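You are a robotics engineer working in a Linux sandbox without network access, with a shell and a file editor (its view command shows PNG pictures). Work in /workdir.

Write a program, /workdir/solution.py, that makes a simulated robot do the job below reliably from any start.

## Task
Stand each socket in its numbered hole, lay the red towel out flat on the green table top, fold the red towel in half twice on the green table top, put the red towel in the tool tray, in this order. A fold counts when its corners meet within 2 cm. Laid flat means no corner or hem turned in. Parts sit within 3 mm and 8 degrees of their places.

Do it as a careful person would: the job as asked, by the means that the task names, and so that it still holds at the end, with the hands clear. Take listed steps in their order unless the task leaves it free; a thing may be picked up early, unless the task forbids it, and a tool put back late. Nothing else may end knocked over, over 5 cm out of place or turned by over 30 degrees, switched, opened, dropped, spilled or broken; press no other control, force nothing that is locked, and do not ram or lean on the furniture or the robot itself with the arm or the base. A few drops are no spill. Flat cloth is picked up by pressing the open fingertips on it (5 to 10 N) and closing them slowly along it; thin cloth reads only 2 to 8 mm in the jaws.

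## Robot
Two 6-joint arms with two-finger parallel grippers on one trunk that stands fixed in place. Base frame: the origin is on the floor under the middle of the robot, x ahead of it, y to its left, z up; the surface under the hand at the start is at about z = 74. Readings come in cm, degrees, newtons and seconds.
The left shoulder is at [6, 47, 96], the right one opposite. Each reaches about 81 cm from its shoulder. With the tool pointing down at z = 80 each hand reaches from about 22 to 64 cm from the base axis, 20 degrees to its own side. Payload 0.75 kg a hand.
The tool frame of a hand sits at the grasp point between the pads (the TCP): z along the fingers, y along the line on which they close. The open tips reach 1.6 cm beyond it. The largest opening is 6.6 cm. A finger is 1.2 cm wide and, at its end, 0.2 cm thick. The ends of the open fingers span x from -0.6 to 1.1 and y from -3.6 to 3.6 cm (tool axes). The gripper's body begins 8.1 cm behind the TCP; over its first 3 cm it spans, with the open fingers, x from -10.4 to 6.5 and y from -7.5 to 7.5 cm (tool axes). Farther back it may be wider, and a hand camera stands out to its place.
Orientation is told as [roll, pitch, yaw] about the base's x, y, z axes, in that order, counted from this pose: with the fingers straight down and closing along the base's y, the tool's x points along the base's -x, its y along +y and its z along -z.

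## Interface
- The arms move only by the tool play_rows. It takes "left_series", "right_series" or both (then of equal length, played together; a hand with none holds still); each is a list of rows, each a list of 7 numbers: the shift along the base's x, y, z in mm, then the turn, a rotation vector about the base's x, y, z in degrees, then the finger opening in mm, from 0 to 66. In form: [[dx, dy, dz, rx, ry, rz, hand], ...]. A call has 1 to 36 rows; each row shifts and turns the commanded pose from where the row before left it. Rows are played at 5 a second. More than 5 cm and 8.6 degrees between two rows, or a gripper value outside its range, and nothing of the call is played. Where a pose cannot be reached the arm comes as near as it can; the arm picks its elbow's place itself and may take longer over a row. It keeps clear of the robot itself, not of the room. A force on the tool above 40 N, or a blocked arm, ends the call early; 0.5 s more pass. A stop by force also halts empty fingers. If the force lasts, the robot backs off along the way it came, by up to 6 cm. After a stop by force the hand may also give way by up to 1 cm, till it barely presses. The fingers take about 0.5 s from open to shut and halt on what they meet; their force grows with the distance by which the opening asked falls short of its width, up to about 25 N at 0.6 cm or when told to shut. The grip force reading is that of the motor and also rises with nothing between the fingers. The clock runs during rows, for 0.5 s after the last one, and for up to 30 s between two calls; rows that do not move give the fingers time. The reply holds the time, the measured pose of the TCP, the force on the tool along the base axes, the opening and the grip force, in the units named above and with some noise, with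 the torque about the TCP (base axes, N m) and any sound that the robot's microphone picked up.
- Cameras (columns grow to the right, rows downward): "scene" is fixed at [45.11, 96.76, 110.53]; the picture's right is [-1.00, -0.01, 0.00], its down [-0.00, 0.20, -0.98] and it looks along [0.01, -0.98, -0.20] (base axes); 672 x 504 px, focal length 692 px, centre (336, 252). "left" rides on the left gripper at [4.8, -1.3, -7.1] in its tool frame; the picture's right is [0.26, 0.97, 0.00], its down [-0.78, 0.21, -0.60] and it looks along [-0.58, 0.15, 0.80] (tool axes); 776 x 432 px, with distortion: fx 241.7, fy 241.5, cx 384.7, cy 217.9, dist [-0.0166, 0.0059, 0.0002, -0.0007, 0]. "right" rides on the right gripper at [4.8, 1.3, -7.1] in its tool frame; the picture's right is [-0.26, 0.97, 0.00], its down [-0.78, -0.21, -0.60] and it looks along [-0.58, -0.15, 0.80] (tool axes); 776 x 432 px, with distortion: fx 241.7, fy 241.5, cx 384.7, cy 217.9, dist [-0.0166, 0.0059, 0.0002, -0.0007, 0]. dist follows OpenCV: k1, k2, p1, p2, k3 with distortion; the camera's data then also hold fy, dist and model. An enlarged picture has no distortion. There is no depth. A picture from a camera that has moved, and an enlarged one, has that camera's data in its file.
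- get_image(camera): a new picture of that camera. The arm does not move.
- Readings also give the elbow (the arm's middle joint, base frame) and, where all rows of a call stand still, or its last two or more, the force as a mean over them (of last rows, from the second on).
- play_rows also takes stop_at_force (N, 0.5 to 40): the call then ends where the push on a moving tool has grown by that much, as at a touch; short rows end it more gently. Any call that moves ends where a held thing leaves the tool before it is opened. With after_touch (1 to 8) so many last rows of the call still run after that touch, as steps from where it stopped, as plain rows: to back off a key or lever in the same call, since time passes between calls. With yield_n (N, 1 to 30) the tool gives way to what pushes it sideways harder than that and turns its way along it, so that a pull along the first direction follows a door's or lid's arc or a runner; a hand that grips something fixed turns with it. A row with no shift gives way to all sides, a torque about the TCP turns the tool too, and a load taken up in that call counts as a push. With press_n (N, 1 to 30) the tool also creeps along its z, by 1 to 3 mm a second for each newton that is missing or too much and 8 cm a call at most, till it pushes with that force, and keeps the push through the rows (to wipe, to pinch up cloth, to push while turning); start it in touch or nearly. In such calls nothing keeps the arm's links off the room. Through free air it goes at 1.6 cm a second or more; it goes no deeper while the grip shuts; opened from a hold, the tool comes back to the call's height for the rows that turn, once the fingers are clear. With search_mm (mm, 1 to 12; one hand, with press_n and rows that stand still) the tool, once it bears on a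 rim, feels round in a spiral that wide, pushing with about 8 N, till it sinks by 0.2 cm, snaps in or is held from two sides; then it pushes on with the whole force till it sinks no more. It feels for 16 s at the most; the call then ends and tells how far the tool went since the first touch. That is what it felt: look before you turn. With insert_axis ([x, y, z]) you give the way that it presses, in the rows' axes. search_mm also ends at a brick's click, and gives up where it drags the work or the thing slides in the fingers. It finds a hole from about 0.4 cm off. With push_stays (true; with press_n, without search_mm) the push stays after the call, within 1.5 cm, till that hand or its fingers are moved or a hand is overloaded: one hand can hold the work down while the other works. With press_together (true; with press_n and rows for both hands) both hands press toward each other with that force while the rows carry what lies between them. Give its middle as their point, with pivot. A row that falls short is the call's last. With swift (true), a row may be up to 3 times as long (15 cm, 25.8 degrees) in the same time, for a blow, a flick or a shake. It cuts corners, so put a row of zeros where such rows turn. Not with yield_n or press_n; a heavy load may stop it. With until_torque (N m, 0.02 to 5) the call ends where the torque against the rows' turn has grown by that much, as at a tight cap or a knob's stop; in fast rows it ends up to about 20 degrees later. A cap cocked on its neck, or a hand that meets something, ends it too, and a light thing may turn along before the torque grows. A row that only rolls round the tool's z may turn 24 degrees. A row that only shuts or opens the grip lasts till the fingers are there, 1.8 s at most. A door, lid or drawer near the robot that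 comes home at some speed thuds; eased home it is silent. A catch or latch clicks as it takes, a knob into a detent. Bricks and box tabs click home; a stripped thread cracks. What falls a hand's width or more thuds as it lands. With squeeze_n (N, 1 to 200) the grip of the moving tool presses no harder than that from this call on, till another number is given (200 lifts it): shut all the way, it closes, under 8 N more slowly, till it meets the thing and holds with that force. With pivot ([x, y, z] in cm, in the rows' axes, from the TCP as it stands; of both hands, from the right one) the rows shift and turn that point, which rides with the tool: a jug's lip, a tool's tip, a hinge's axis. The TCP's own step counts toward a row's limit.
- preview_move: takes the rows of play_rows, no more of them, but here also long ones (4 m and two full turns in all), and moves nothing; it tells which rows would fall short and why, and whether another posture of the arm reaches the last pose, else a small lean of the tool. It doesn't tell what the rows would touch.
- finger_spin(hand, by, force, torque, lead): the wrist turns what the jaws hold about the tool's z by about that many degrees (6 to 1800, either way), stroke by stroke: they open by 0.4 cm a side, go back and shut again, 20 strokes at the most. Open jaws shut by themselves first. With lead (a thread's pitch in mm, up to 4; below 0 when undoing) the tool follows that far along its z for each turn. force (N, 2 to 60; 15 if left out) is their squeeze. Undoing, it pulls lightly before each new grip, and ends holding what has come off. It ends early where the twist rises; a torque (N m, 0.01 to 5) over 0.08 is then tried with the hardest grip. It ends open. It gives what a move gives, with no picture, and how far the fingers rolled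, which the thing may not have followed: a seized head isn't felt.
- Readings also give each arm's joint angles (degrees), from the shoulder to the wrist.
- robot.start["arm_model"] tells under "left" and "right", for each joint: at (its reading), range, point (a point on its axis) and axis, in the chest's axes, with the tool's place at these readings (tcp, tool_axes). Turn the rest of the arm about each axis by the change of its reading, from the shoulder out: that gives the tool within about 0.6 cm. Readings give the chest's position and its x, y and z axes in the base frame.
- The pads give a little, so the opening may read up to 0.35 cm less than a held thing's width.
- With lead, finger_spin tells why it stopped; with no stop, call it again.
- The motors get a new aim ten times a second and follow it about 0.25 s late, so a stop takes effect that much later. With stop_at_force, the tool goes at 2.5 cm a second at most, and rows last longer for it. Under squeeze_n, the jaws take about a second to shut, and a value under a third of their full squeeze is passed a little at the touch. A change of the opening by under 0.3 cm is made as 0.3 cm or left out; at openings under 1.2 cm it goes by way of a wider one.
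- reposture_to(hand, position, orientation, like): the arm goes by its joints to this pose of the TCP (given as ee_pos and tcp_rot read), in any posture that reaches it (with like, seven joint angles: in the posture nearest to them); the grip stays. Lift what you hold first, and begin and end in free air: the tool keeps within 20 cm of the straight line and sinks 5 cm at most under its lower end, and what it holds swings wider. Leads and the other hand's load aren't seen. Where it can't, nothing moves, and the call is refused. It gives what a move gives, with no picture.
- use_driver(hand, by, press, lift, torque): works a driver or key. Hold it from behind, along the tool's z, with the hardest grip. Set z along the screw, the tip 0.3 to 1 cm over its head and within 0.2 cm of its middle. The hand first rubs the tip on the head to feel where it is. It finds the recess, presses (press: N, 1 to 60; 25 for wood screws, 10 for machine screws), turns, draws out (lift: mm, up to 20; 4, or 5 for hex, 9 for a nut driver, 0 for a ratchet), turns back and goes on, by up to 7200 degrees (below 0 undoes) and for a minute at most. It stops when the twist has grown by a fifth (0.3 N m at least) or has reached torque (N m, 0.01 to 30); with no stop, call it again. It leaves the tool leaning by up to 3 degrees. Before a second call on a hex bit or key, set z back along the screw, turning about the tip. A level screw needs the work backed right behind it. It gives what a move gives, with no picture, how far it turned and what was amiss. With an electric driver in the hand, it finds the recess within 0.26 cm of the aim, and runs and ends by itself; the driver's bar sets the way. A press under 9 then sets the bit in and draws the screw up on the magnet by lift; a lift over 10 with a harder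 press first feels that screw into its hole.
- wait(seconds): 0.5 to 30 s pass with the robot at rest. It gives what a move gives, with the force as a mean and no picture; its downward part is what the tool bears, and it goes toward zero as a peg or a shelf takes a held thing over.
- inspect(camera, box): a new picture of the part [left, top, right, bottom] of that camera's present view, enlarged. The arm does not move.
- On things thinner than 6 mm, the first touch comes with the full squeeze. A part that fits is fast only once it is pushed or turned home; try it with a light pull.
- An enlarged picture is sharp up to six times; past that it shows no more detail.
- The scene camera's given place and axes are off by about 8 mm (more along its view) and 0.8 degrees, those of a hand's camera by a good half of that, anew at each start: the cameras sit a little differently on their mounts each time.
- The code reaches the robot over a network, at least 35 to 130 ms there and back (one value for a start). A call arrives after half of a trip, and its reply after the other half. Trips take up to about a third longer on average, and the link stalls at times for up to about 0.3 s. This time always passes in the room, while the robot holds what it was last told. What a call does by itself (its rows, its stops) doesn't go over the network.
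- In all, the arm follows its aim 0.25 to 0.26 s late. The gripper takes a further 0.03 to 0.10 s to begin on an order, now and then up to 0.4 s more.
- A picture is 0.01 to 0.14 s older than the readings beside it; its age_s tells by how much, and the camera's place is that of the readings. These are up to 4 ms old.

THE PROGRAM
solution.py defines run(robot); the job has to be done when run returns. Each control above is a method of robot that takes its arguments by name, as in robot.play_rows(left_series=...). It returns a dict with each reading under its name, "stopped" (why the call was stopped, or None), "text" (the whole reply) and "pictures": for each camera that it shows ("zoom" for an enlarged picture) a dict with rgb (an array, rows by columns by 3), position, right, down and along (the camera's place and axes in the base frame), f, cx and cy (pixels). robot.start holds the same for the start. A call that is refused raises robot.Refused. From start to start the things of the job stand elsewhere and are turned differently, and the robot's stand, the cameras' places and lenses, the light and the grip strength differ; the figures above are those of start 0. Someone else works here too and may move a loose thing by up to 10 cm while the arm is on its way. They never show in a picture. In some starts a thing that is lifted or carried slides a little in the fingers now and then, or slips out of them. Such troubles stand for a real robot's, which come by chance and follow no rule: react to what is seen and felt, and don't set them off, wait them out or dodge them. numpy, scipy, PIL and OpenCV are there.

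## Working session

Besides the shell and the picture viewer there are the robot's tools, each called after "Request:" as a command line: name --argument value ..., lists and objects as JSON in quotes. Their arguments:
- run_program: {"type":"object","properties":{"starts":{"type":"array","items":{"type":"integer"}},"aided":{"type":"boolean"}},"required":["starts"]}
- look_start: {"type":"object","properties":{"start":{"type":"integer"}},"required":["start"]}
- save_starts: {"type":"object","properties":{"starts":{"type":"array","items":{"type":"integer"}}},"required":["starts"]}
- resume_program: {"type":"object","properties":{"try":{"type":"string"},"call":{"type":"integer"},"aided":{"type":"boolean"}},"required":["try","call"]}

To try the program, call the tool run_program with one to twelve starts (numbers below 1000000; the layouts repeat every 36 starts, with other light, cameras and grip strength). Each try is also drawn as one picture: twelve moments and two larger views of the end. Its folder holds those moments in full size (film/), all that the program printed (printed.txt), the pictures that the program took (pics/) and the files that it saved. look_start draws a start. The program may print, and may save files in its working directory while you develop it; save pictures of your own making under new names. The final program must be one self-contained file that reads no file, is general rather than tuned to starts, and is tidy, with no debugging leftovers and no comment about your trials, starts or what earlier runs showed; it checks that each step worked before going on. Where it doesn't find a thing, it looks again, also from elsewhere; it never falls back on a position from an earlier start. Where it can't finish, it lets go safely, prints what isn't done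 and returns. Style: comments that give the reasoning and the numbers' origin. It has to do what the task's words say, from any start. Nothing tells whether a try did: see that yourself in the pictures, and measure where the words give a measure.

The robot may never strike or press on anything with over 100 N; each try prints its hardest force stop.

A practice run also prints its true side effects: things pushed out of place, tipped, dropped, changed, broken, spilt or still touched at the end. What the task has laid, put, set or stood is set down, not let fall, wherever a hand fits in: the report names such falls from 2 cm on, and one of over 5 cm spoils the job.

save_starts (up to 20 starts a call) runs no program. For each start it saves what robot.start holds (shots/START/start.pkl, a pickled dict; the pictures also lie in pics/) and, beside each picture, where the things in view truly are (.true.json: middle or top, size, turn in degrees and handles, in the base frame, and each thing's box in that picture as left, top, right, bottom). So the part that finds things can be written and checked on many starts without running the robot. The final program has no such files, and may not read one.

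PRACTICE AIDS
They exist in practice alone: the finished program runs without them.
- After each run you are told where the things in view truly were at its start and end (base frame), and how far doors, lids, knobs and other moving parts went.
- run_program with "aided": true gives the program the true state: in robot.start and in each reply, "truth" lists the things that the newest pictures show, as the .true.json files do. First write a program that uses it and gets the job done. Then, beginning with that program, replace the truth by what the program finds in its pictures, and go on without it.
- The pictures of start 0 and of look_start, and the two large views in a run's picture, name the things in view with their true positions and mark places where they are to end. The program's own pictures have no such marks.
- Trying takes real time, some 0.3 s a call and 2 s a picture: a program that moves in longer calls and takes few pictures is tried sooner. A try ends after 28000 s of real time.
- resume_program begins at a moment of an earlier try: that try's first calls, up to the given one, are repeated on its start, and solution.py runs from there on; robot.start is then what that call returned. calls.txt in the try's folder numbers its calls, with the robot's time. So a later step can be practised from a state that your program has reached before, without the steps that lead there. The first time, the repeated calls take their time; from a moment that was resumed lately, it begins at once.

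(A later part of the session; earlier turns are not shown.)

```bash
cd /workdir/dev; cat p2_vision.py
```

```text
from p1_core import *  # dev


# ---------------------------------------------------------------------------- finding the hard things

# The parts, measured in close pictures. Sockets and holes go from the 13 to the 27.
SOCKET_NAMES = (13, 17, 19, 22, 27)
SOCKET_WIDTHS = np.array([2.16, 2.42, 2.70, 3.08, 3.72])
SOCKET_HEIGHT, CHAMFER = 3.8, 0.1
BLOCK_SIZE, BLOCK_TOP, HOLE_DEPTH = np.array([24.0, 6.2]), TABLE + 2.6, 1.6
HOLES = np.array([[-9.78, 0.7], [-5.61, 0.7], [-1.15, 0.7], [3.61, 0.7], [8.86, 0.7]])
HOLE_WIDTHS = np.array([2.28, 2.55, 2.83, 3.19, 3.82])
TRAY_SIZE, TRAY_FLOOR, TRAY_RIM = np.array([28.5, 22.5]), TABLE + 0.4, TABLE + 2.2


# The part of the room that the hands can work in.
BENCH_LOW, BENCH_HIGH = (20, -70), (95, 45)


def placed(pose, points):
    """Points of a thing's own plan, put where the thing lies; its pose is (x, y, yaw)."""
    return pose[:2] + np.asarray(points, float) @ about_z(pose[2])[:2, :2].T


def own(pose, points):
    """The reverse of placed()."""
    return (np.asarray(points)[..., :2] - pose[:2]) @ about_z(pose[2])[:2, :2]


def beyond(pose, size, points):
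    """How far points lie outside a rectangle; below zero inside it."""
    return (np.abs(own(pose, points)) - size / 2).max(-1)


def ring(radius, count=32):
    """Points round a circle, counterclockwise."""
    return radius * direction(np.arange(count) * 2 * np.pi / count).T


def border(size, step=0.5):
    """Points round a rectangle, counterclockwise."""
    corners = np.array([[1, 1], [-1, 1], [-1, -1], [1, -1], [1, 1]]) * size / 2
    return np.concatenate([np.linspace(a, b, int(norm(b - a) / step), endpoint=False)
                           for a, b in zip(corners, corners[1:])])


def pieces(line, closed=True):
    """The short straight pieces of a line, each as its two ends."""
    return np.stack([line, np.roll(line, -1, 0)], 1)[:None if closed else -1]


def edge_profiles(view, image, outline, span):
    """Across each piece of an outline, from span pixels to its left to as many to its right: by
    how much the image falls (or, if it has colours, differs) within 2.5 pixels. Also gives the
    pieces' middles in the picture, their normals and the steps along these."""
    ends = view.pixels(outline)
    along = unit(ends[:, 1] - ends[:, 0])
    middles, normals = ends.mean(1), np.stack([-along[:, 1], along[:, 0]], -1)
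    steps = np.arange(-span - 1.25, span + 1.3, 0.25)
    line = middles[:, None] + steps[:, None] * normals[:, None]
    profile = cv2.remap(image, line.astype(np.float32), None, cv2.INTER_CUBIC, borderValue=[np.nan] * 3)
    fall = np.nan_to_num(profile[:, :-10] - profile[:, 10:])
    return fall if image.ndim == 2 else norm(fall), middles, normals, steps[5:-5]


def fit_outline(view, image, outline, start, spread, reach, least):
    """Lay a thing's outline(values) on the edges in a picture. Edges are sought within reach
    pixels, and count if the image falls by least there. spread tells how far each value may be
    expected from its start. Gives the values, and which pieces lie on an edge."""
    values, spread = np.array(start, float), np.array(spread, float)
    for span in (reach, max(reach / 2, 2), 2, 2):
        fall, middles, normals, steps = edge_profiles(view, image, outline(values), span)
        # The middle of the steepest stretch is steadier than its single steepest point.
        near = np.abs(steps - steps[fall.argmax(1), None]) <= 1.5
        share = near * np.maximum(fall - 0.7 * fall.max(1, keepdims=True), 0)
        goal = (middles * normals).sum(1) + share @ steps / (share.sum(1) + 1e-9)
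        seen = (fall.max(1) > least) & (np.abs(steps[fall.argmax(1)]) < span - 0.1)

        def misses(trial):
            return (view.pixels(outline(trial)).mean(1) * normals).sum(1) - goal

        for scale in (span / 2, span / 4 + 0.2, 0.6):
            miss = misses(values)
            slopes = np.array([(misses(values + step) - miss) / 1e-3 for step in np.diag(1e-3 * spread)])
            weight = seen / (1 + (miss / scale) ** 2)
            values = values - spread * np.linalg.solve((slopes * weight) @ slopes.T + np.eye(len(values)),
                                                       slopes @ (weight * miss) + (values - start) / spread)
    return values, seen & (np.abs(misses(values)) < 1.0)


# Points round one finger, from its inner face outward, with 3 mm to spare (tool axes).
FINGER = np.array([[-0.8, -0.25, 1.9], [1.0, -0.25, 1.9], [1.0, 0.7, 1.9], [-0.8, 0.7, 1.9], [2.2, 3.5, -2.5],
                   [-2.5, -0.3, -8.0], [2.0, -0.3, -8.0], [3.2, 5.0, -6.0], [-2.5, 5.0, -8.0]])


def unhidden(view):
    """The pixels of a view that its own fingers leave free."""
    place, axes = view.arm.forward(view.read + view.arm.errors[:6])
    camera, camera_axes = view.pose()
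    free = np.ones(view.rgb.shape[:2], np.uint8)
    for side in (-1, 1):
        points = place + ((FINGER + [0, view.opening / 2, 0]) * [1, side, 1]) @ axes.T
        # The fingers begin beside the lens; what lies there is drawn as if a cm in front of it.
        points += np.outer(np.maximum(1 - (points - camera) @ camera_axes[:, 2], 0), camera_axes[:, 2])
        cv2.fillConvexPoly(free, cv2.convexHull(view.pixels(points).astype(np.int32)), 0)
    return free > 0


def smooth_colours(view):
    return cv2.GaussianBlur((view.rgb * view.arm.balance / 255).astype(np.float32), (0, 0), 0.6)


def warmth(view):
    """Red less blue: high on wood and on the tray, about zero on the table, on steel and in holes."""
    colours = smooth_colours(view)
    return colours[..., 0] - colours[..., 2]


def wood_or_tray(view):
    """Wood (hue 29 to 36) and tray (39 to 50) are both far more saturated than the walls (0.3)."""
    hue, saturation, _ = view.colours()
    warm = warmth(view) * ((hue > 18) & (hue < 62) & (saturation > 0.42))
    # The holes are wood as well, but not half as bright as the top beside them.
    return (warm > 0.05) & (warm > 0.5 * cv2.dilate(cv2.blur(warm, (3, 3)), disc(14)))


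def best_match(plan, image, pattern, radius, yaws):
    """The pose at which pattern(own points) agrees best with a plan view, and that score."""
    count = int(radius / plan.cell)
    grid = plan.cell * np.stack(np.mgrid[-count:count + 1, -count:count + 1], -1)
    best = (-np.inf, None)
    for yaw in yaws:
        kernel = pattern(own(np.array([0, 0, yaw]), grid)).astype(np.float32)
        score = cv2.filter2D(image.astype(np.float32), -1, kernel, borderType=cv2.BORDER_CONSTANT)
        if score.max() > best[0]:
            best = score.max(), np.r_[plan.place(np.unravel_index(score.argmax(), score.shape)), yaw]
    return best[1], best[0]


def block_points(block, points):
    """Points of the block's top in space. Its pose goes on with the top's height and slopes as a
    picture shows them: they take up what the calibration has left of the camera's errors."""
    return at_height(placed(block, points), 0) + UP * (block[3] + points @ block[4:])[..., None]


def refine_block(view, block, empty, reach=0.8):
    """The block's pose from its edges, and how many cm of them agree with it. The edges are the
    rims of the empty holes, and those edges of the top that hide their side face."""
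    camera, edge = view.pose()[0], pieces(border(BLOCK_SIZE))
    a, b = edge[:, 1] - edge[:, 0], own(block, camera) - edge[:, 0]
    lines = np.concatenate([edge[a[:, 0] * b[:, 1] - a[:, 1] * b[:, 0] > 0]]
                           + [pieces(HOLES[i] + ring(HOLE_WIDTHS[i] / 2)[::-1]) for i in empty])
    pixels = reach * view.focal[0] / norm(at_height(block[:2], BLOCK_TOP) - camera)
    block, good = fit_outline(view, warmth(view), lambda pose: block_points(pose, lines),
                              np.r_[block[:4], 0, 0], (1, 1, 0.1, 0.1, 0.003, 0.003),
                              min(pixels, 14), 0.035)
    return block, norm(lines[good, 1] - lines[good, 0]).sum()


def find_block(views, empty):
    """The block: a strip of wood with a row of holes, with no wood or tray beside it."""
    plan = Plan(BENCH_LOW, BENCH_HIGH, 0.3)
    wood = np.max([view.from_above(plan, BLOCK_TOP, wood_or_tray(view).astype(np.float32))
                   * view.sees(plan, BLOCK_TOP, 2.6) for view in views], axis=0)

    def pattern(points):
        outside = beyond(np.zeros(3), BLOCK_SIZE, points)
        holes = [norm(points - hole) < width / 2 for hole, width in zip(HOLES, HOLE_WIDTHS)]
        top = (outside < 0) & ~np.any(holes, 0)
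        bare = 0.5 * ((outside > 0) & (outside < 1.5)) + sum(holes[i] for i in empty)
        return top / top.sum() - 1.3 * bare / bare.sum()

    rough, _ = best_match(plan, wood, pattern, 14.5, np.arange(0, 360, 5) * DEG)
    # The strip may be matched end for end, or one hole along, if fingers hide an end: edges decide.
    guesses = [np.r_[placed(rough, [shift, 0]), rough[2] + half, BLOCK_TOP]
               for shift in (0, -4.6, 4.6) for half in (0, np.pi)]
    block, length = max((refine_block(view, guess, empty) for view in views for guess in guesses),
                        key=lambda fit: fit[1])
    note('find_block', block, length)  # dev
    return block if length > 22 + 4 * len(empty) else None


def socket_outline(foot, axis, width, camera, hidden):
    """What a camera sees of a socket's outline: the top rim, both flanks and the foot's near half,
    unless a hole hides so much of its height."""
    to_camera = camera - foot
    near = unit(to_camera - (to_camera @ axis) * axis)
    across = np.cross(axis, near)
    flank = np.arccos(min(width / 2 / (to_camera @ near), 1))

    def points(angles, heights, radius=width / 2):
        angles, heights = np.broadcast_arrays(angles, heights)
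        return (foot + radius * (np.outer(np.cos(angles), near) + np.outer(np.sin(angles), across))
                + np.outer(heights, axis))

    front, low = np.linspace(-flank, flank, 19), np.linspace(hidden + 0.2, 2.4, 11)
    lines = [points(np.linspace(0.8, 2 * np.pi - 0.8, 25), SOCKET_HEIGHT, width / 2 - CHAMFER),
             points(front / 2, SOCKET_HEIGHT, width / 2 - CHAMFER)[::2], points(front, SOCKET_HEIGHT - CHAMFER)[::2],
             points(flank, low), points(-flank, low)] + ([] if hidden else [points(front, CHAMFER)])
    return np.concatenate([pieces(line, closed=False) for line in lines])


def refine_socket(view, foot, axis, width, spread, hidden=0):
    """A socket near the fingers, from a guess: its foot, its axis and the share of its outline
    that was found. spread: how far it may be off along x, y and z, and turned in the jaws."""
    camera, image = view.pose()[0], smooth_colours(view)
    jaws = view.arm.forward(view.read + view.arm.errors[:6])[1][:, 1]

    def moved(values):
        turned = turn(jaws * values[3]) @ axis
        return foot + values[:3] + 0.8 * SOCKET_HEIGHT * (axis - turned), turned

    def outline(values):
        return socket_outline(*moved(values), width, camera, hidden)

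    def score(values):
        # The root keeps a few strong edges of other things from outweighing the whole outline.
        return np.sqrt(edge_profiles(view, image, outline(values), 0)[0]).mean() - 0.002 * ((values / spread) ** 2).sum()

    values, trials = np.zeros(4), np.random.default_rng(0).normal(size=(250, 4))
    for scale in (1.0, 0.4, 0.15):
        values = max([values, *(values + scale * trials * spread)], key=score)
    values, good = fit_outline(view, image, outline, values, spread, 2, 0.04)
    return *moved(values), good.mean()


def find_tray(views):
    """The tray's pose: the one large yellow patch."""
    plan = Plan(BENCH_LOW, BENCH_HIGH, 0.3)
    votes = 0
    for view in views:
        hue, saturation, value = view.colours()
        yellow = (hue > 36) & (hue < 62) & (saturation > 0.55) & (value > 0.08)
        votes += view.from_above(plan, TRAY_RIM, np.float32(yellow) - view.green()) * view.sees(plan, TRAY_RIM, 2.0)

    def pattern(points):
        outside = beyond(np.zeros(3), TRAY_SIZE, points)
        return ((outside < 0) * 2.0 - (outside < 2)) / (outside < 0).sum()

    tray, score = best_match(plan, np.clip(votes, -1, 1), pattern, 21, np.arange(0, 180, 3) * DEG)
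    note('find_tray', tray, score)  # dev
    return tray if score > 0.5 else None


def find_wall(views):
    """The y at which the green top ends on the right, where a wall stands."""
    plan = Plan((30, -80), (80, -30), 0.25)
    green = np.max([view.from_above(plan, TABLE, np.uint8(view.green() & (view.colours()[1] > 0.22)))
                    * view.sees(plan, TABLE, 2.0) for view in views], axis=0)
    green = cv2.morphologyEx(green, cv2.MORPH_OPEN, disc(3))
    # Things hide the edge in places, but never show green beyond it.
    return plan.place([0, np.percentile(green.argmax(1)[green.any(1)], 15)])[1]


def find_front(views):
    """The x at which the green top begins, in front of the robot."""
    plan = Plan((15, -25), (45, 25), 0.25)
    green = np.max([view.from_above(plan, TABLE, np.uint8(view.green() & (view.colours()[1] > 0.22) & unhidden(view)))
                    * view.sees(plan, TABLE, 2.0) for view in views], axis=0)
    green = cv2.morphologyEx(green, cv2.MORPH_OPEN, disc(3))
    return plan.place([np.percentile(green.argmax(0)[green.any(0)], 8), 0])[0]


def find_red(views, plan):
    """The points of a plan that the red towel covers or hides."""
    return plan.points[np.any([view.from_above(plan, TABLE + 1, np.uint8(view.red())) * view.sees(plan, TABLE, 2.0)
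                               for view in views], axis=0)]


def socket_tops(view, top):
    """Tops of standing sockets at this height, as (x, y, width). Their sides mirror the tray, but
    their tops mirror the ceiling: each is a colourless disc with yellow all round."""
    camera = view.pose()[0]
    plan = Plan.around(camera, min(1.8 * (camera[2] - top), 35), 0.08)
    warm = warmth(view)
    # The second term in the divisor keeps the noise of black pixels from counting as colour.
    tint = warm / (view.colours()[2] + 0.25 * cv2.dilate(cv2.blur(warm, (5, 5)), disc(20)) + 0.01)
    plain = cv2.morphologyEx(view.from_above(plan, top, np.uint8(tint < 0.38)), cv2.MORPH_OPEN, disc(1))
    count, labels, stats, _ = cv2.connectedComponentsWithStats(plain)
    found = []
    for label in range(1, count):
        if not 1.2 < stats[label, cv2.CC_STAT_AREA] * plan.cell ** 2 < 15:
            continue
        hull = cv2.convexHull(np.argwhere(labels == label))
        centre, radius = cv2.minEnclosingCircle(hull)
        if cv2.contourArea(hull) < 0.6 * np.pi * radius ** 2:
            continue
        guess = np.r_[plan.place(centre), 2 * np.sqrt(cv2.contourArea(hull) / np.pi) * plan.cell]
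        circle, good = fit_outline(view, -tint, lambda c: at_height(pieces(c[:2] + ring(c[2] / 2)), top),
                                   guess, (0.5, 0.5, 0.5), 4, 0.15)
        if good.mean() > 0.6 and 1.6 < circle[2] < 4.2:
            found.append(circle)
    return found


def find_sockets(views, tray):
    """The sockets that stand in the tray, from the narrowest to the widest."""
    groups = []
    for view in views:
        for circle in socket_tops(view, TRAY_FLOOR + SOCKET_HEIGHT):
            if beyond(tray, TRAY_SIZE, circle) < 0:
                group = next((group for group in groups if norm(group[0][:2] - circle[:2]) < 1.2), None)
                groups.append([circle]) if group is None else group.append(circle)
    return sorted((np.median(group, axis=0) for group in groups), key=lambda circle: circle[2])
```

```bash
cd /workdir/runs; ls; for s in 55 57; do echo == $s; cut -c1-230 021_start$s/notes.txt | grep -v -e 'steer' | tail -32; done
```

```text
002_start1
004_start4
005_start4
006_start10
006_start23
007_start1
007_start10
007_start2
007_start27
007_start28
007_start4
007_start5
007_start9
008_start0
008_start13
008_start17
008_start23
008_start4
008_start6
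009_start0
009_start12
009_start16
009_start17
009_start29
009_start3
009_start31
009_start4
010_start5
011_start0
011_start16
011_start17
011_start29
011_start3
011_start4
012_start0
012_start16
012_start17
012_start29
012_start3
012_start4
013_start0
013_start16
013_start17
013_start22
013_start29
013_start3
013_start4
013_start7
014_start29
015_start4
016_start0
016_start1
016_start11
016_start14
016_start16
016_start2
016_start20
016_start26
016_start31
016_start33
016_start5
016_start8
017_start0
017_start1
017_start11
017_start14
017_start16
017_start2
017_start20
017_start26
017_start29
017_start33
017_start5
017_start8
018_start0
018_start1
018_start11
018_start14
018_start16
018_start2
018_start20
018_start26
018_start29
018_start33
018_start5
018_start8
019_start1
019_start11
020_start36
020_start37
020_start39
020_start40
020_start42
020_start43
020_start45
020_start46
020_start48
020_start49
020_start51
020_start53
021_start38
021_start41
021_start44
021_start47
021_start50
021_start52
021_start54
021_start55
021_start56
021_start57
021_start71
021_start72
022_start49
023_start49
024_start49
025_start49
== 55
[c168 t209 w380] over hole [ 68.76 -43.95   0.62  76.56   0.     0.  ] 10.36
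[c168 t209 w380] foot [-0.04 -0.09  2.44]
[c174 t216 w392] dip (0, 0) [-0.1   0.02 -0.14] [-0.5 -1.5  5. ]
[c176 t218 w397] check grip [-0.    0.    0.01] 0.65 [-0.01  0.01  0.02] [0.01 0.   1.  ] 0.65
[c176 t218 w397] over hole [ 68.59 -43.61   0.66  76.58   0.     0.  ] 7.97
[c178 t220 w403] find_block [ 68.67 -43.89   0.63  76.59  -0.     0.  ] 25.90
[c182 t226 w417] find_block [ 48.42 -53.7    7.14  76.61  -0.    -0.  ] 4.51
[c186 t235 w434] find_block [ 36.87 -59.37   0.01  76.6    0.    -0.  ] 20.58
[c186 t235 w434] NOT PLACED 0 2.02 {'name': 'thirteen millimetre socket', 'centre': [49.9, -47.9, 94.2], 'size': [2.2, 2.2, 3.8], 'yaw': -52.0, 'tilt': 29, 'foot_top_z': [91.8, 96.6]}
[c190 t244 w448] Traceback (most recent call last):
  File "solution.py", line 2102, in run
    try: job(Recorder(robot))
         ~~~^^^^^^^^^^^^^^^^^
  File "solution.py", line 2122, in job
    s.run()
    ~~~~~^^
  File "solution.py", line 1302, in run
    self.place(wanted[0])
    ~~~~~~~~~~^^^^^^^^^^^
  File "solution.py", line 1264, in place
    if self.pick(index, grips[0]) and self.insert(index, grips[1]):
                                      ~~~~~~~~~~~^^^^^^^^^^^^^^^^^
  File "solution.py", line 1241, in insert
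    self.follow_block()
    ~~~~~~~~~~~~~~~~~^^
  File "solution.py", line 985, in follow_block
    self.look_at_block()
    ~~~~~~~~~~~~~~~~~~^^
  File "solution.py", line 980, in look_at_block
    raise Trouble("the socket block was not found")
<run_path>.Trouble: the socket block was not found

== 57
[c171 t238 w398] over hole [ 69.49 -47.45   5.19  76.9    0.    -0.  ] 9.54
[c171 t238 w398] foot [0.39 0.01 1.39]
[c174 t242 w405] dip (-0.13, 0) [-0.13 -0.06 -0.25] [-3.9 -1.3  6.3]
[c176 t244 w410] check grip [0.01 0.01 0.  ] 0.50 [-0.16 -0.01  0.11] [0.06 0.01 1.  ] 0.59
[c176 t244 w410] over hole [ 68.75 -47.7    5.12  76.93   0.     0.  ] 4.56
[c178 t247 w416] find_block [ 70.58 -46.84   5.31  76.62  -0.     0.  ] 19.82
[c182 t253 w429] find_block [ 70.44 -46.89   5.31  76.59  -0.     0.  ] 10.87
[c186 t262 w444] find_block [ 41.93 -58.23   3.17  76.6    0.    -0.  ] 24.25
[c186 t262 w444] NOT PLACED 0 2.04 {'name': 'thirteen millimetre socket', 'centre': [50.1, -47.8, 94.2], 'size': [2.2, 2.2, 3.8], 'yaw': -110.0, 'tilt': 30, 'foot_top_z': [91.9, 96.6]}
[c190 t270 w456] Traceback (most recent call last):
  File "solution.py", line 2102, in run
    try: job(Recorder(robot))
         ~~~^^^^^^^^^^^^^^^^^
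  File "solution.py", line 2122, in job
    s.run()
    ~~~~~^^
  File "solution.py", line 1302, in run
    self.place(wanted[0])
    ~~~~~~~~~~^^^^^^^^^^^
  File "solution.py", line 1264, in place
    if self.pick(index, grips[0]) and self.insert(index, grips[1]):
                                      ~~~~~~~~~~~^^^^^^^^^^^^^^^^^
  File "solution.py", line 1241, in insert
    self.follow_block()
    ~~~~~~~~~~~~~~~~~^^
  File "solution.py", line 985, in follow_block
    self.look_at_block()
    ~~~~~~~~~~~~~~~~~~^^
  File "solution.py", line 980, in look_at_block
    raise Trouble("the socket block was not found")
<run_path>.Trouble: the socket block was not found
```

```bash
cd /workdir/dev; cat devlib.py t_pic.py t_o2.py t_seq.py t_stage.py mkres.py mock.py x7.py; ls ../runs/021_start55 ../runs/021_start55/pics | head -40
```

```text
import pickle, numpy as np, cv2, json, glob, os
def loadpic(f):
    d=json.load(open(f[:-4]+'.json')); d={k:(np.array(v,float) if isinstance(v,list) else v) for k,v in d.items()}
    d['rgb']=cv2.imread(f)[:,:,::-1].copy(); return d
def start(s): return pickle.load(open(f'/workdir/shots/{s}/start.pkl','rb'))
class Fake:
    def __init__(s,st): s.start=st
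def true(s):
    th={}
    for c in ('scene','right','left'):
        for t in json.load(open(f'/workdir/shots/{s%36}/pics/000_{c}.true.json'))['things']: th[t['name']]=t
    return th
class Run:
    """Views of a recorded run, keyed by my call number."""
    def __init__(s,name,core=None):
        import p1_core as C
        d='/workdir/runs/'+name; s.d=d
        s.log=pickle.load(open(d+'/log.pkl','rb')); s.state={k:v for k,v in pickle.load(open(d+'/state.pkl','rb')).items()}
        st=s.log[0][2]
        if 'arm_model' not in st or len(st.get('pictures',{}))<3: st=pickle.loads([v for k,v in s.state.items() if k[1]=='start'][0])
        s.rig=C.Rig(Fake(st)); s.V={}; s.truth={}; s.pose={}; T={t['name']:t for t in st.get('truth',[])}
        fs=sorted((f for f in glob.glob(d+'/pics/*.png') if '/000_' not in f),key=lambda f:int(os.path.basename(f).split('_')[0]))
        n=sum(1 for x in s.log[1:] if x[0] in('get_image','inspect')); fs=fs[len(fs)-n:]; s.files={}
        for c,(n,a,r) in enumerate(s.log):
            if c==0: continue
            T=dict(T); T.update({t['name']:t for t in r.get('truth',[])}); s.truth[c]=T
            if n in('get_image','inspect'):
                f=fs[len(s.files)]; s.files[c]=f
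                if a['camera']!='scene': s.V[c]=C.View(loadpic(f),getattr(s.rig,a['camera']))
            elif 'left_ee_pos' in r:
                for arm in s.rig.arms: arm.take(r)
        s.errors()
    def get(s,tag,upto=1e9):
        k=[k for k in s.state if k[1]==tag and k[0]<=upto]
        return pickle.loads(s.state[max(k)]) if k else None
    def errors(s,upto=1e9):
        e=s.get('errors',upto)
        if e is not None:
            for a,x in zip(s.rig.arms,e): a.errors=x
# usage: t_pic.py COLS W run:call[,call] ...  raw pictures at these get_image calls (or ranges a-b); env CROP=l,t,r,b
from t_out import *
ims=[];lab=[]; cols=int(sys.argv[1]); W=int(sys.argv[2])
for a in sys.argv[3:]:
    n,cs=a.split(':'); n=n.replace('_','_start'); r=Run(n); sel=[]
    for c in cs.split(','):
        if '-' in c: lo,hi=map(int,c.split('-')); sel+=[k for k in r.files if lo<=k<=hi]
        else: sel.append(next(k for k in r.files if k>=int(c)))
    for c in sel:
        im=cv2.imread(r.files[c])
        if os.environ.get('CROP'): l,t,rr,b=map(int,os.environ['CROP'].split(',')); im=im[t:b,l:rr]
        elif im.shape[1]!=776: im=cv2.resize(im[100:100+374],(776,432))
        ims.append(im.copy()); lab.append('%s c%d %s'%(n.replace('start',''),c,r.log[c][1]['camera']))
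mont(ims,'/workdir/v/a.jpg',cols,W,lab)
# usage: t_o2.py COLS run:call[,call..] ...   (outline at or after the call)
from t_out import *
ims=[];lab=[]; cols=int(sys.argv[1]); rad=float(os.environ.get('RAD',27))
for a in sys.argv[2:]:
    n,cs=a.split(':'); n=n.replace('_','_start'); r=Run(n); O=outlines(r)
    if '-' in cs: lo,hi=map(int,cs.split('-')); sel=[x for x in O if lo<=x[0]<=hi]
    else: sel=[next(x for x in O if x[0]>=int(c)) for c in cs.split(',')]
    for c,views in sel:
        o=Outline(views); im,px=top(views,o.middle,rad,cell=rad/270)
        if not os.environ.get('NOLINE'): cv2.polylines(im,[px(o.line)],True,(255,255,255),1)
        t=r.truth[c].get('red towel')
        if t:
            for i,p in enumerate(t['own_corners']):
                q=tuple(int(a) for a in px(p)); cv2.circle(im,q,3,(255,255,0),-1); cv2.putText(im,str(i),(q[0]+4,q[1]+7),0,0.7,(255,255,0),2)
        ims.append(im); lab.append('%s c%d a%d'%(n.replace('start',''),c,o.area))
mont(ims,'/workdir/v/a.jpg',cols,min(540,1600//cols),lab)
import sys,re,glob,os
for a in sys.argv[1:]:
  for p in sorted(glob.glob('/workdir/runs/'+a), key=lambda p:int(p.split('start')[1])):
    out=[]
    for l in open(p+'/notes.txt'):
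        t=l.split('] ',1)[-1].strip(); c=re.match(r'\[c(\d+)',l)
        if t.startswith('MODE'): out.append('M'+t[5:8])
        elif t.startswith('OUTLINE'): out.append('a'+t.split()[2]+('' if t.endswith('None') else '/f'+t[-1])+'|')
        elif t.startswith('CHOSEN'):
            m=re.findall(r'\] -?[\d.]+ (\w+)',t); out.append('c%s:'%c.group(1)+''.join(x[0] for x in m))
        elif t.startswith('spread'): out.append('out' if 'True' in t else 'in')
        elif t.startswith('pinch ('):
            v=[float(x) for x in re.findall(r', ([\d.]+), [\d.]+\)',t.split('[')[0])]
            if min(v)<0.1: out.append('MISS')
        elif 'left the tool' in t: out.append('SLIP')
        elif t.startswith('STOPPED'): out.append('STOP')
        elif t.startswith('KEY') and (not out or out[-1]!='key'): out.append('key')
        elif t.startswith('eased'): out.append('s'+t.split()[2][:2])
        elif t.startswith('FLAT'): out.append('FLAT@'+re.search(r' t(\d+)',l).group(1))
        elif t.startswith('DRAG'): out.append('c%s:DRAG'%c.group(1)+t.split()[-1][0])
        elif t.startswith(('FOLD','STOW','TRAIL','HOVER','REOPEN','RELAY')): out.append(t[:22])
        elif t.startswith('HALVES'): out.append(re.sub(r'\s+',' ',t))
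        elif t.startswith('MEET'): out.append(re.sub(r'\s+',' ',t.split(' z ')[0]))
        elif 'Traceback' in t: out.append('CRASH')
    print(os.path.basename(p),' '.join(out))
import sys,re,ast,numpy as np
np.set_printoptions(precision=1,suppress=True,linewidth=200)
for a in sys.argv[1:]:
    n,cs=a.split(':'); lo,hi=map(int,cs.split('-')); print('==',n)
    for l in open('/workdir/runs/%s/notes.txt'%n.replace('_','_start')):
        m=re.match(r'\[c(\d+) t(\d+) w\d+\] (.*)',l)
        if not m or not lo<=int(m.group(1))<=hi: continue
        t=m.group(3); k=re.search(r'\[\[.*\]\]',t)
        if k and not t.startswith('pinch ('):
            c=np.array(ast.literal_eval(k.group(0))); print(' c'+m.group(1),t.split()[0].ljust(8),' '.join(str(x) for x in c),' | 0-1',c[0]-c[1],'3-2',c[3]-c[2])
        elif not t.startswith(('MEET','OUTLINE')): print(' c'+m.group(1),t[:200])
"""usage: mkres.py RUN:CALL ...  -> res.py, with what a resumed program needs of the earlier try."""
from devlib import *
import sys, base64, p1_core as C
out={}
for a in sys.argv[1:]:
    n,c=a.split(':'); c=int(c); r=Run(n)
    base=r.get('resumed') or {}
    off=base.get('call',0)
    st=pickle.loads([v for k,v in r.state.items() if k[1]=='start'][0])
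    rig=C.Rig(Fake(st)); last=None
    for name,k,rep in r.log[:c-off+1]:
        if 'left_ee_pos' in rep:
            last=rep
            for arm in rig.arms: arm.take(rep)
    e=r.get('errors')
    txt=open(r.d+'/notes.txt').read()
    wall,front=[float(x) for x in [l for l in txt.splitlines() if '] wall' in l][0].split()[-2:]]
    small=dict(st); small['pictures']={c_:dict(p,rgb=p['rgb'][::8,::8].copy()) for c_,p in st['pictures'].items()}; small.pop('truth',None); small.pop('text',None)
    extra={t:r.get(t,c-off) for t in ('tray',)}
    assert r.log[c-off][0]=='play_rows', r.log[c-off][0]
    out[tuple(np.round(last['left_ee_pos'][:2]+last['right_ee_pos'][:2],1))+(round(last['t']),)]=dict(start=small,errors=e,wall=wall,front=front,call=c,name=n,balance=[a.balance for a in rig.arms],truth=r.truth[c-off],**extra)
    print(a,last['t'],r.truth[c-off]['red towel']['own_corners'])
open('res.py','w').write('''
import base64, zlib
RESUME = pickle.loads(zlib.decompress(base64.b64decode(%r)))
def resumed(robot):
    now = robot.start
    key = min(RESUME, key=lambda k: abs(k[4] - now['t']) + norm(np.array(k[:4]) - (now['left_ee_pos'][:2] + now['right_ee_pos'][:2])))
    s = RESUME[key]; robot.start = s['start']; keep('start', s['start']); keep('errors', s['errors']); keep('resumed', dict(call=s['call']))
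    for k, v in s['truth'].items(): TRUTH.setdefault(k, v)
    rig = Rig(robot); rig.wall, rig.front = s['wall'], s['front']; note('RESUMED', s['name'], s['call']); note('wall', rig.wall, rig.front)
    for arm, e, b in zip(rig.arms, s['errors'], s['balance']):
        arm.errors, arm.balance = e, b; arm.read = np.array(now[arm.name + '_joint angles'])[MOVING_JOINTS] * DEG * arm.signs; arm.take(now)
        arm.asked = 0.0 if arm.opening < 1.5 else arm.opening
    rig.saved = s
    return rig
'''%base64.b64encode(__import__('zlib').compress(pickle.dumps(out))).decode())
from t_out import *
import p4_towel, hooks, sys
np.set_printoptions(precision=1,suppress=True,linewidth=200)
class Rob:
    last={'left_gripper_force':0,'right_gripper_force':0}
    def get_image(s,**k): pass
def mockrig(r,front=26):
    rig=r.rig; rig.front=front; rig.wall=-63.6; rig.robot=Rob(); rig.n=0
    def play(rows,openings,**o):
        for arm in rows:
            aim=rows[arm][-1][1]
            for st,a in rows[arm]:
                assert norm(st[:3])<=50 and norm(st[3:])<=8.6,(arm.name,st)
                if a is not None:
                    m=arm.margin(arm.forward(a[0]+arm.errors[:6]))
                    if m<-3*DEG: print('   margin',arm.name,m/DEG,arm.forward(a[0])[0]); break
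            if aim is not None: arm.read,arm.lead=aim
            arm.asked=openings[arm][-1]; arm.opening=max(arm.asked,0.25)
        rig.n+=len(rows[arm])/5+0.6
        g=rig.hand_gap(rig.left.pose(),rig.right.pose())
        if g<2: print('   gap',g)
        return True
    rig.play=play; rig.look=lambda arm: None
    return rig
def wire(*mods):
    for m in mods:
        for k in ('keep','tw','label','CLOCK'): setattr(m,k,getattr(hooks,k))
        m.note=lambda *a: print(*['%.2f'%x if isinstance(x,float) else x for x in a])
    hooks.note=lambda *a: None
from mock import *
import time, p3_sockets
wire(p4_towel); p4_towel.meet=lambda t:None
for name in sys.argv[1:]:
    r=Run(name); rig=mockrig(r,31 if name.endswith('start36') else 26)
    for a in rig.arms: a.squeeze=25
    t=Towel(rig,np.array([40,-47,1.57]),np.array([70,-45,1.0,76.6]))
    def home(): rig.move({arm: arm.by_joints(reaching_look(arm, (38, arm.side * 15, 105), arm.side * -30)) for arm in rig.arms})
    home(); t.look=home; t.stretch=lambda g: 21.0
    Outline.has_moved=lambda s,v: False
    for c,v in outlines(r):
        hooks.TRUTH.update(r.truth[c]); t0=time.time(); t.outline=o=Outline(v); print('--',name,c,int(o.area),o.depths,o.widths,'%.1f'%o.dent); rig.n=0
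        if o.is_flat(): t.fold_lengthwise()
        elif o.is_strip(): t.fold_crosswise(0.2)
        elif o.is_quarter(2):
            for t.mode,t.tray in ((0,np.array([40,-47,1.57])),(1,np.array([40,-47,1.57])),(0,np.array([43,-46,0.])),(0,np.array([47.4,-46.9,3.1]))):
                print(t.stow(np.array([1,0])),rig.right.tip()); home()
            break
        else: t.open_further()
        home(); print('cpu %.1f sim %.0f'%(time.time()-t0,rig.n))
../runs/021_start55:
calls.txt
film
film.png
log.pkl
notes.txt
pics
printed.txt
solution.py
state.pkl

../runs/021_start55/pics:
000_left.json
000_left.png
000_right.json
000_right.png
000_scene.json
000_scene.png
002_left.json
002_left.png
003_right.json
003_right.png
006_left.json
006_left.png
007_right.json
007_right.png
009_left.json
009_left.png
010_right.json
010_right.png
013_left.json
013_left.png
014_right.json
014_right.png
016_left.json
016_left.png
018_right.json
018_right.png
020_left.json
020_left.png
```

```bash
cd /workdir/runs; for s in 55 57; do echo == $s; cut -c1-190 021_start$s/notes.txt | grep -e 'PLACE' -e 'over hole' -e dip -e seated -e slide -e slid -e find_block -e STOP | tail -42; done; cd ../dev; python3 t_pic.py 2 776 021_55:168,176,178 021_57:171,176,178
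```

```text
== 55
[c24 t39 w78] slid [ 64.15 -44.13  75.76] [-0.03  0.17 -0.35] [ 9.2 -0.6 -1.1]
[c28 t44 w88] find_block [ 65.56 -43.89   0.64  76.53  -0.    -0.  ] 78.85
[c28 t44 w88] slid to [ 65.56 -43.89   0.64  76.53  -0.    -0.  ]
[c28 t44 w88] PLACE 4 [25, 25] [-39, 10] R 66.89
[c39 t58 w114] over hole [ 65.55 -43.87   0.64  76.63   0.    -0.  ] 31.17
[c45 t64 w124] dip (0, 0) [ 0.01 -0.11 -0.28] [-3.1  0.3  0.8]
[c47 t66 w129] over hole [ 65.5  -43.87   0.64  76.55   0.    -0.  ] 27.29
[c52 t72 w139] dip (-0.13, 0) [-0.1  -0.01 -0.2 ] [-7.2 -1.7  1.1]
[c54 t74 w144] over hole [ 65.44 -43.89   0.64  76.55   0.    -0.  ] 27.43
[c59 t79 w154] dip (0.13, 0) [ 0.26  0.04 -0.1 ] [-2.6  0.4  3. ]
[c61 t81 w158] over hole [ 65.55 -43.88   0.64  76.55   0.    -0.  ] 28.80
[c67 t88 w169] dip (0, 0.12) [-0.14 -0.02 -0.58] [-4.2  0.  -0.7]
[c70 t90 w175] seated [0.08 0.03 0.02] 0.71 [0.08 0.05 0.01] [-0.01 -0.01  1.  ] 0.71
[c71 t92 w177] slide 3 [ 4.08 -0.04] from [ 65.55 -43.88   0.64  76.55   0.    -0.  ] tilts [15, 20]
[c73 t94 w180] slide look [ 65.62 -43.81   0.64  76.52  -0.    -0.  ] 39.79
[c76 t99 w186] slid [ 72.61 -41.05  75.28] [ 0.   -0.04  0.12] [-14.4  -0.6   2.5]
[c80 t104 w194] find_block [ 68.78 -43.95   0.63  76.53  -0.    -0.  ] 64.52
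[c80 t104 w194] slid to [ 68.78 -43.95   0.63  76.53  -0.    -0.  ]
[c80 t104 w194] PLACE 3 [20, 20] [-90, 10] R 65.56
[c91 t120 w221] over hole [ 68.73 -43.93   0.63  76.59  -0.     0.  ] 28.48
[c95 t126 w229] dip (0, 0) [-0.08  0.02 -0.47] [-1.  -0.9  1.7]
[c98 t128 w235] seated [-0.13 -0.    0.04] 0.60 [-0.12 -0.    0.03] [0.01 0.   1.  ] 0.61
[c99 t130 w237] PLACE 2 [15, 15] [-50, 0] R 61.48
[c110 t143 w261] over hole [ 68.68 -43.9    0.63  76.54  -0.    -0.  ] 32.13
[c116 t150 w273] dip (0, 0) [-0.11 -0.09 -0.55] [-1.8  0.4  0.3]
[c119 t153 w280] seated [-0.21 -0.01  0.06] 0.47 [-0.16 -0.02  0.19] [0.01 0.   1.  ] 0.56
[c120 t155 w281] PLACE 1 [15, 15] [-50, 0] R 57.76
[c131 t168 w304] over hole [ 68.74 -43.91   0.63  76.58  -0.     0.  ] 28.60
[c137 t176 w315] dip (0, 0) [ 0.08  0.05 -0.16] [-6.6 -0.8  5.1]
[c139 t177 w319] over hole [ 68.74 -43.91   0.63  76.59  -0.     0.  ] 26.58
[c145 t184 w329] dip (-0.13, 0) [-0.21 -0.08 -0.3 ] [-1.1  0.4  4.2]
[c147 t185 w333] over hole [ 68.73 -43.89   0.63  76.59  -0.     0.  ] 25.35
[c153 t192 w346] dip (0.13, 0) [-0.04  0.01 -0.75] [-2.4 -0.4  1.8]
[c156 t195 w352] seated [-0.1   0.05  0.03] 0.55 [-0.13  0.06 -0.34] [0.08 0.   1.  ] 0.56
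[c157 t197 w354] PLACE 0 [15, 15] [-40, 0] R 54.49
[c168 t209 w380] over hole [ 68.76 -43.95   0.62  76.56   0.     0.  ] 10.36
[c174 t216 w392] dip (0, 0) [-0.1   0.02 -0.14] [-0.5 -1.5  5. ]
[c176 t218 w397] over hole [ 68.59 -43.61   0.66  76.58   0.     0.  ] 7.97
[c178 t220 w403] find_block [ 68.67 -43.89   0.63  76.59  -0.     0.  ] 25.90
[c182 t226 w417] find_block [ 48.42 -53.7    7.14  76.61  -0.    -0.  ] 4.51
[c186 t235 w434] find_block [ 36.87 -59.37   0.01  76.6    0.    -0.  ] 20.58
[c186 t235 w434] NOT PLACED 0 2.02 {'name': 'thirteen millimetre socket', 'centre': [49.9, -47.9, 94.2], 'size': [2.2, 2.2, 3.8], 'yaw': -52.0, 'tilt': 29, 'foot_top_z': [91.8, 96.6]}
== 57
[c28 t46 w82] slid to [ 66.87 -46.57   5.37  76.78   0.    -0.  ]
[c28 t46 w82] PLACE 4 [25, 25] [59, -10] R 67.11
[c39 t60 w107] over hole [ 66.89 -46.65   5.37  76.88   0.    -0.  ] 22.03
[c41 t64 w113] dip (0, 0) [-0.11 -0.16 -0.16] [-4.9 -0.3  2.4]
[c43 t66 w118] over hole [ 66.9  -46.65   5.37  76.91   0.    -0.  ] 21.84
[c46 t71 w125] dip (-0.13, 0) [-0.16  0.1  -0.21] [-6.8 -0.6  2.9]
[c48 t72 w130] over hole [ 66.62 -46.57   5.35  76.87   0.    -0.  ] 20.41
[c54 t79 w141] dip (0.13, 0) [-0.15  0.02 -0.72] [-12.   -0.5   0.4]
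[c57 t82 w147] seated [-0.06  0.03  0.04] 0.74 [-0.07  0.03  0.05] [-0.01  0.    1.  ] 0.73
[c58 t84 w149] slide 3 [ 5.64 -0.11] from [ 66.62 -46.57   5.35  76.87   0.    -0.  ] tilts [15, 20, 30]
[c60 t86 w153] slide look [ 66.59 -46.58   5.36  76.84   0.    -0.  ] 32.62
[c63 t91 w158] slid [ 72.63 -49.11  75.6 ] [-0.04  0.   -0.2 ] [-14.6   0.    5.8]
[c64 t92 w162] slid [ 75.69 -49.16  75.73] [-0.04 -0.01 -0.34] [-2.8  0.3  7.7]
[c68 t97 w169] find_block [ 71.64 -46.72   5.32  76.73  -0.    -0.  ] 53.91
[c68 t97 w169] slid to [ 71.64 -46.72   5.32  76.73  -0.    -0.  ]
[c68 t97 w169] PLACE 3 [25, 25] [-70, 0] R 68.32
[c70 t102 w175] NOT PLACED 3 5.70 {'name': 'twenty-two millimetre socket', 'centre': [46.5, -56.5, 76.3], 'size': [3.1, 3.1, 3.8], 'yaw': -86.0, 'tilt': 0, 'foot_top_z': [74.4, 78.2]}
[c78 t114 w192] PLACE 3 [25, 25] [-90, 0] R 68.32
[c89 t131 w219] over hole [ 71.94 -46.82   5.32  76.84   0.    -0.  ] 24.60
[c95 t139 w230] dip (0, 0) [-0.55 -0.01 -1.34] [-21.5   0.8   5. ]
[c98 t141 w235] seated [-0.11  0.07  0.05] 0.71 [-0.14  0.09  0.06] [ 0.   -0.01  1.  ] 0.74
[c99 t143 w238] PLACE 2 [20, 20] [50, 0] R 65.87
[c107 t154 w255] STOPPED stopped in row 5 (right hand): the held thing left the tool; the commanded pose is now the measured one
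[c107 t154 w255] NOT PLACED 2 0.00 {'name': 'nineteen millimetre socket', 'centre': [43.4, -46.6, 76.3], 'size': [2.7, 2.7, 3.8], 'yaw': -85.0, 'tilt': 0, 'foot_top_z': [74.4, 78.2]}
[c115 t166 w269] PLACE 2 [20, 20] [50, 0] R 65.87
[c126 t181 w294] over hole [ 70.9  -46.81   5.31  76.9    0.    -0.  ] 24.27
[c132 t188 w304] dip (0, 0) [-0.22 -0.05 -0.49] [-2.1  0.5  2.1]
[c135 t191 w312] seated [ 0.06  0.03 -0.05] 0.73 [-0.02  0.02 -0.02] [0.03 0.   1.  ] 0.63
[c136 t193 w315] PLACE 1 [15, 15] [70, 0] R 62.54
[c147 t208 w342] over hole [ 70.79 -46.81   5.32  76.87   0.    -0.  ] 23.07
[c150 t213 w349] dip (0, 0) [-0.14 -0.05 -0.64] [4.  1.2 2. ]
[c153 t216 w358] seated [-0.11  0.03  0.1 ] 0.74 [-0.1   0.02  0.1 ] [-0.  0.  1.] 0.74
[c154 t218 w362] PLACE 0 [15, 15] [20, 10] R 60.39
[c165 t230 w384] over hole [ 70.08 -47.19   5.25  76.86   0.    -0.  ] 11.22
[c169 t236 w393] dip (0, 0) [ 0.18  0.01 -0.08] [-0.6  1.1  5.1]
[c171 t238 w398] over hole [ 69.49 -47.45   5.19  76.9    0.    -0.  ] 9.54
[c174 t242 w405] dip (-0.13, 0) [-0.13 -0.06 -0.25] [-3.9 -1.3  6.3]
[c176 t244 w410] over hole [ 68.75 -47.7    5.12  76.93   0.     0.  ] 4.56
[c178 t247 w416] find_block [ 70.58 -46.84   5.31  76.62  -0.     0.  ] 19.82
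[c182 t253 w429] find_block [ 70.44 -46.89   5.31  76.59  -0.     0.  ] 10.87
[c186 t262 w444] find_block [ 41.93 -58.23   3.17  76.6    0.    -0.  ] 24.25
[c186 t262 w444] NOT PLACED 0 2.04 {'name': 'thirteen millimetre socket', 'centre': [50.1, -47.8, 94.2], 'size': [2.2, 2.2, 3.8], 'yaw': -110.0, 'tilt': 30, 'foot_top_z': [91.9, 96.6]}
```

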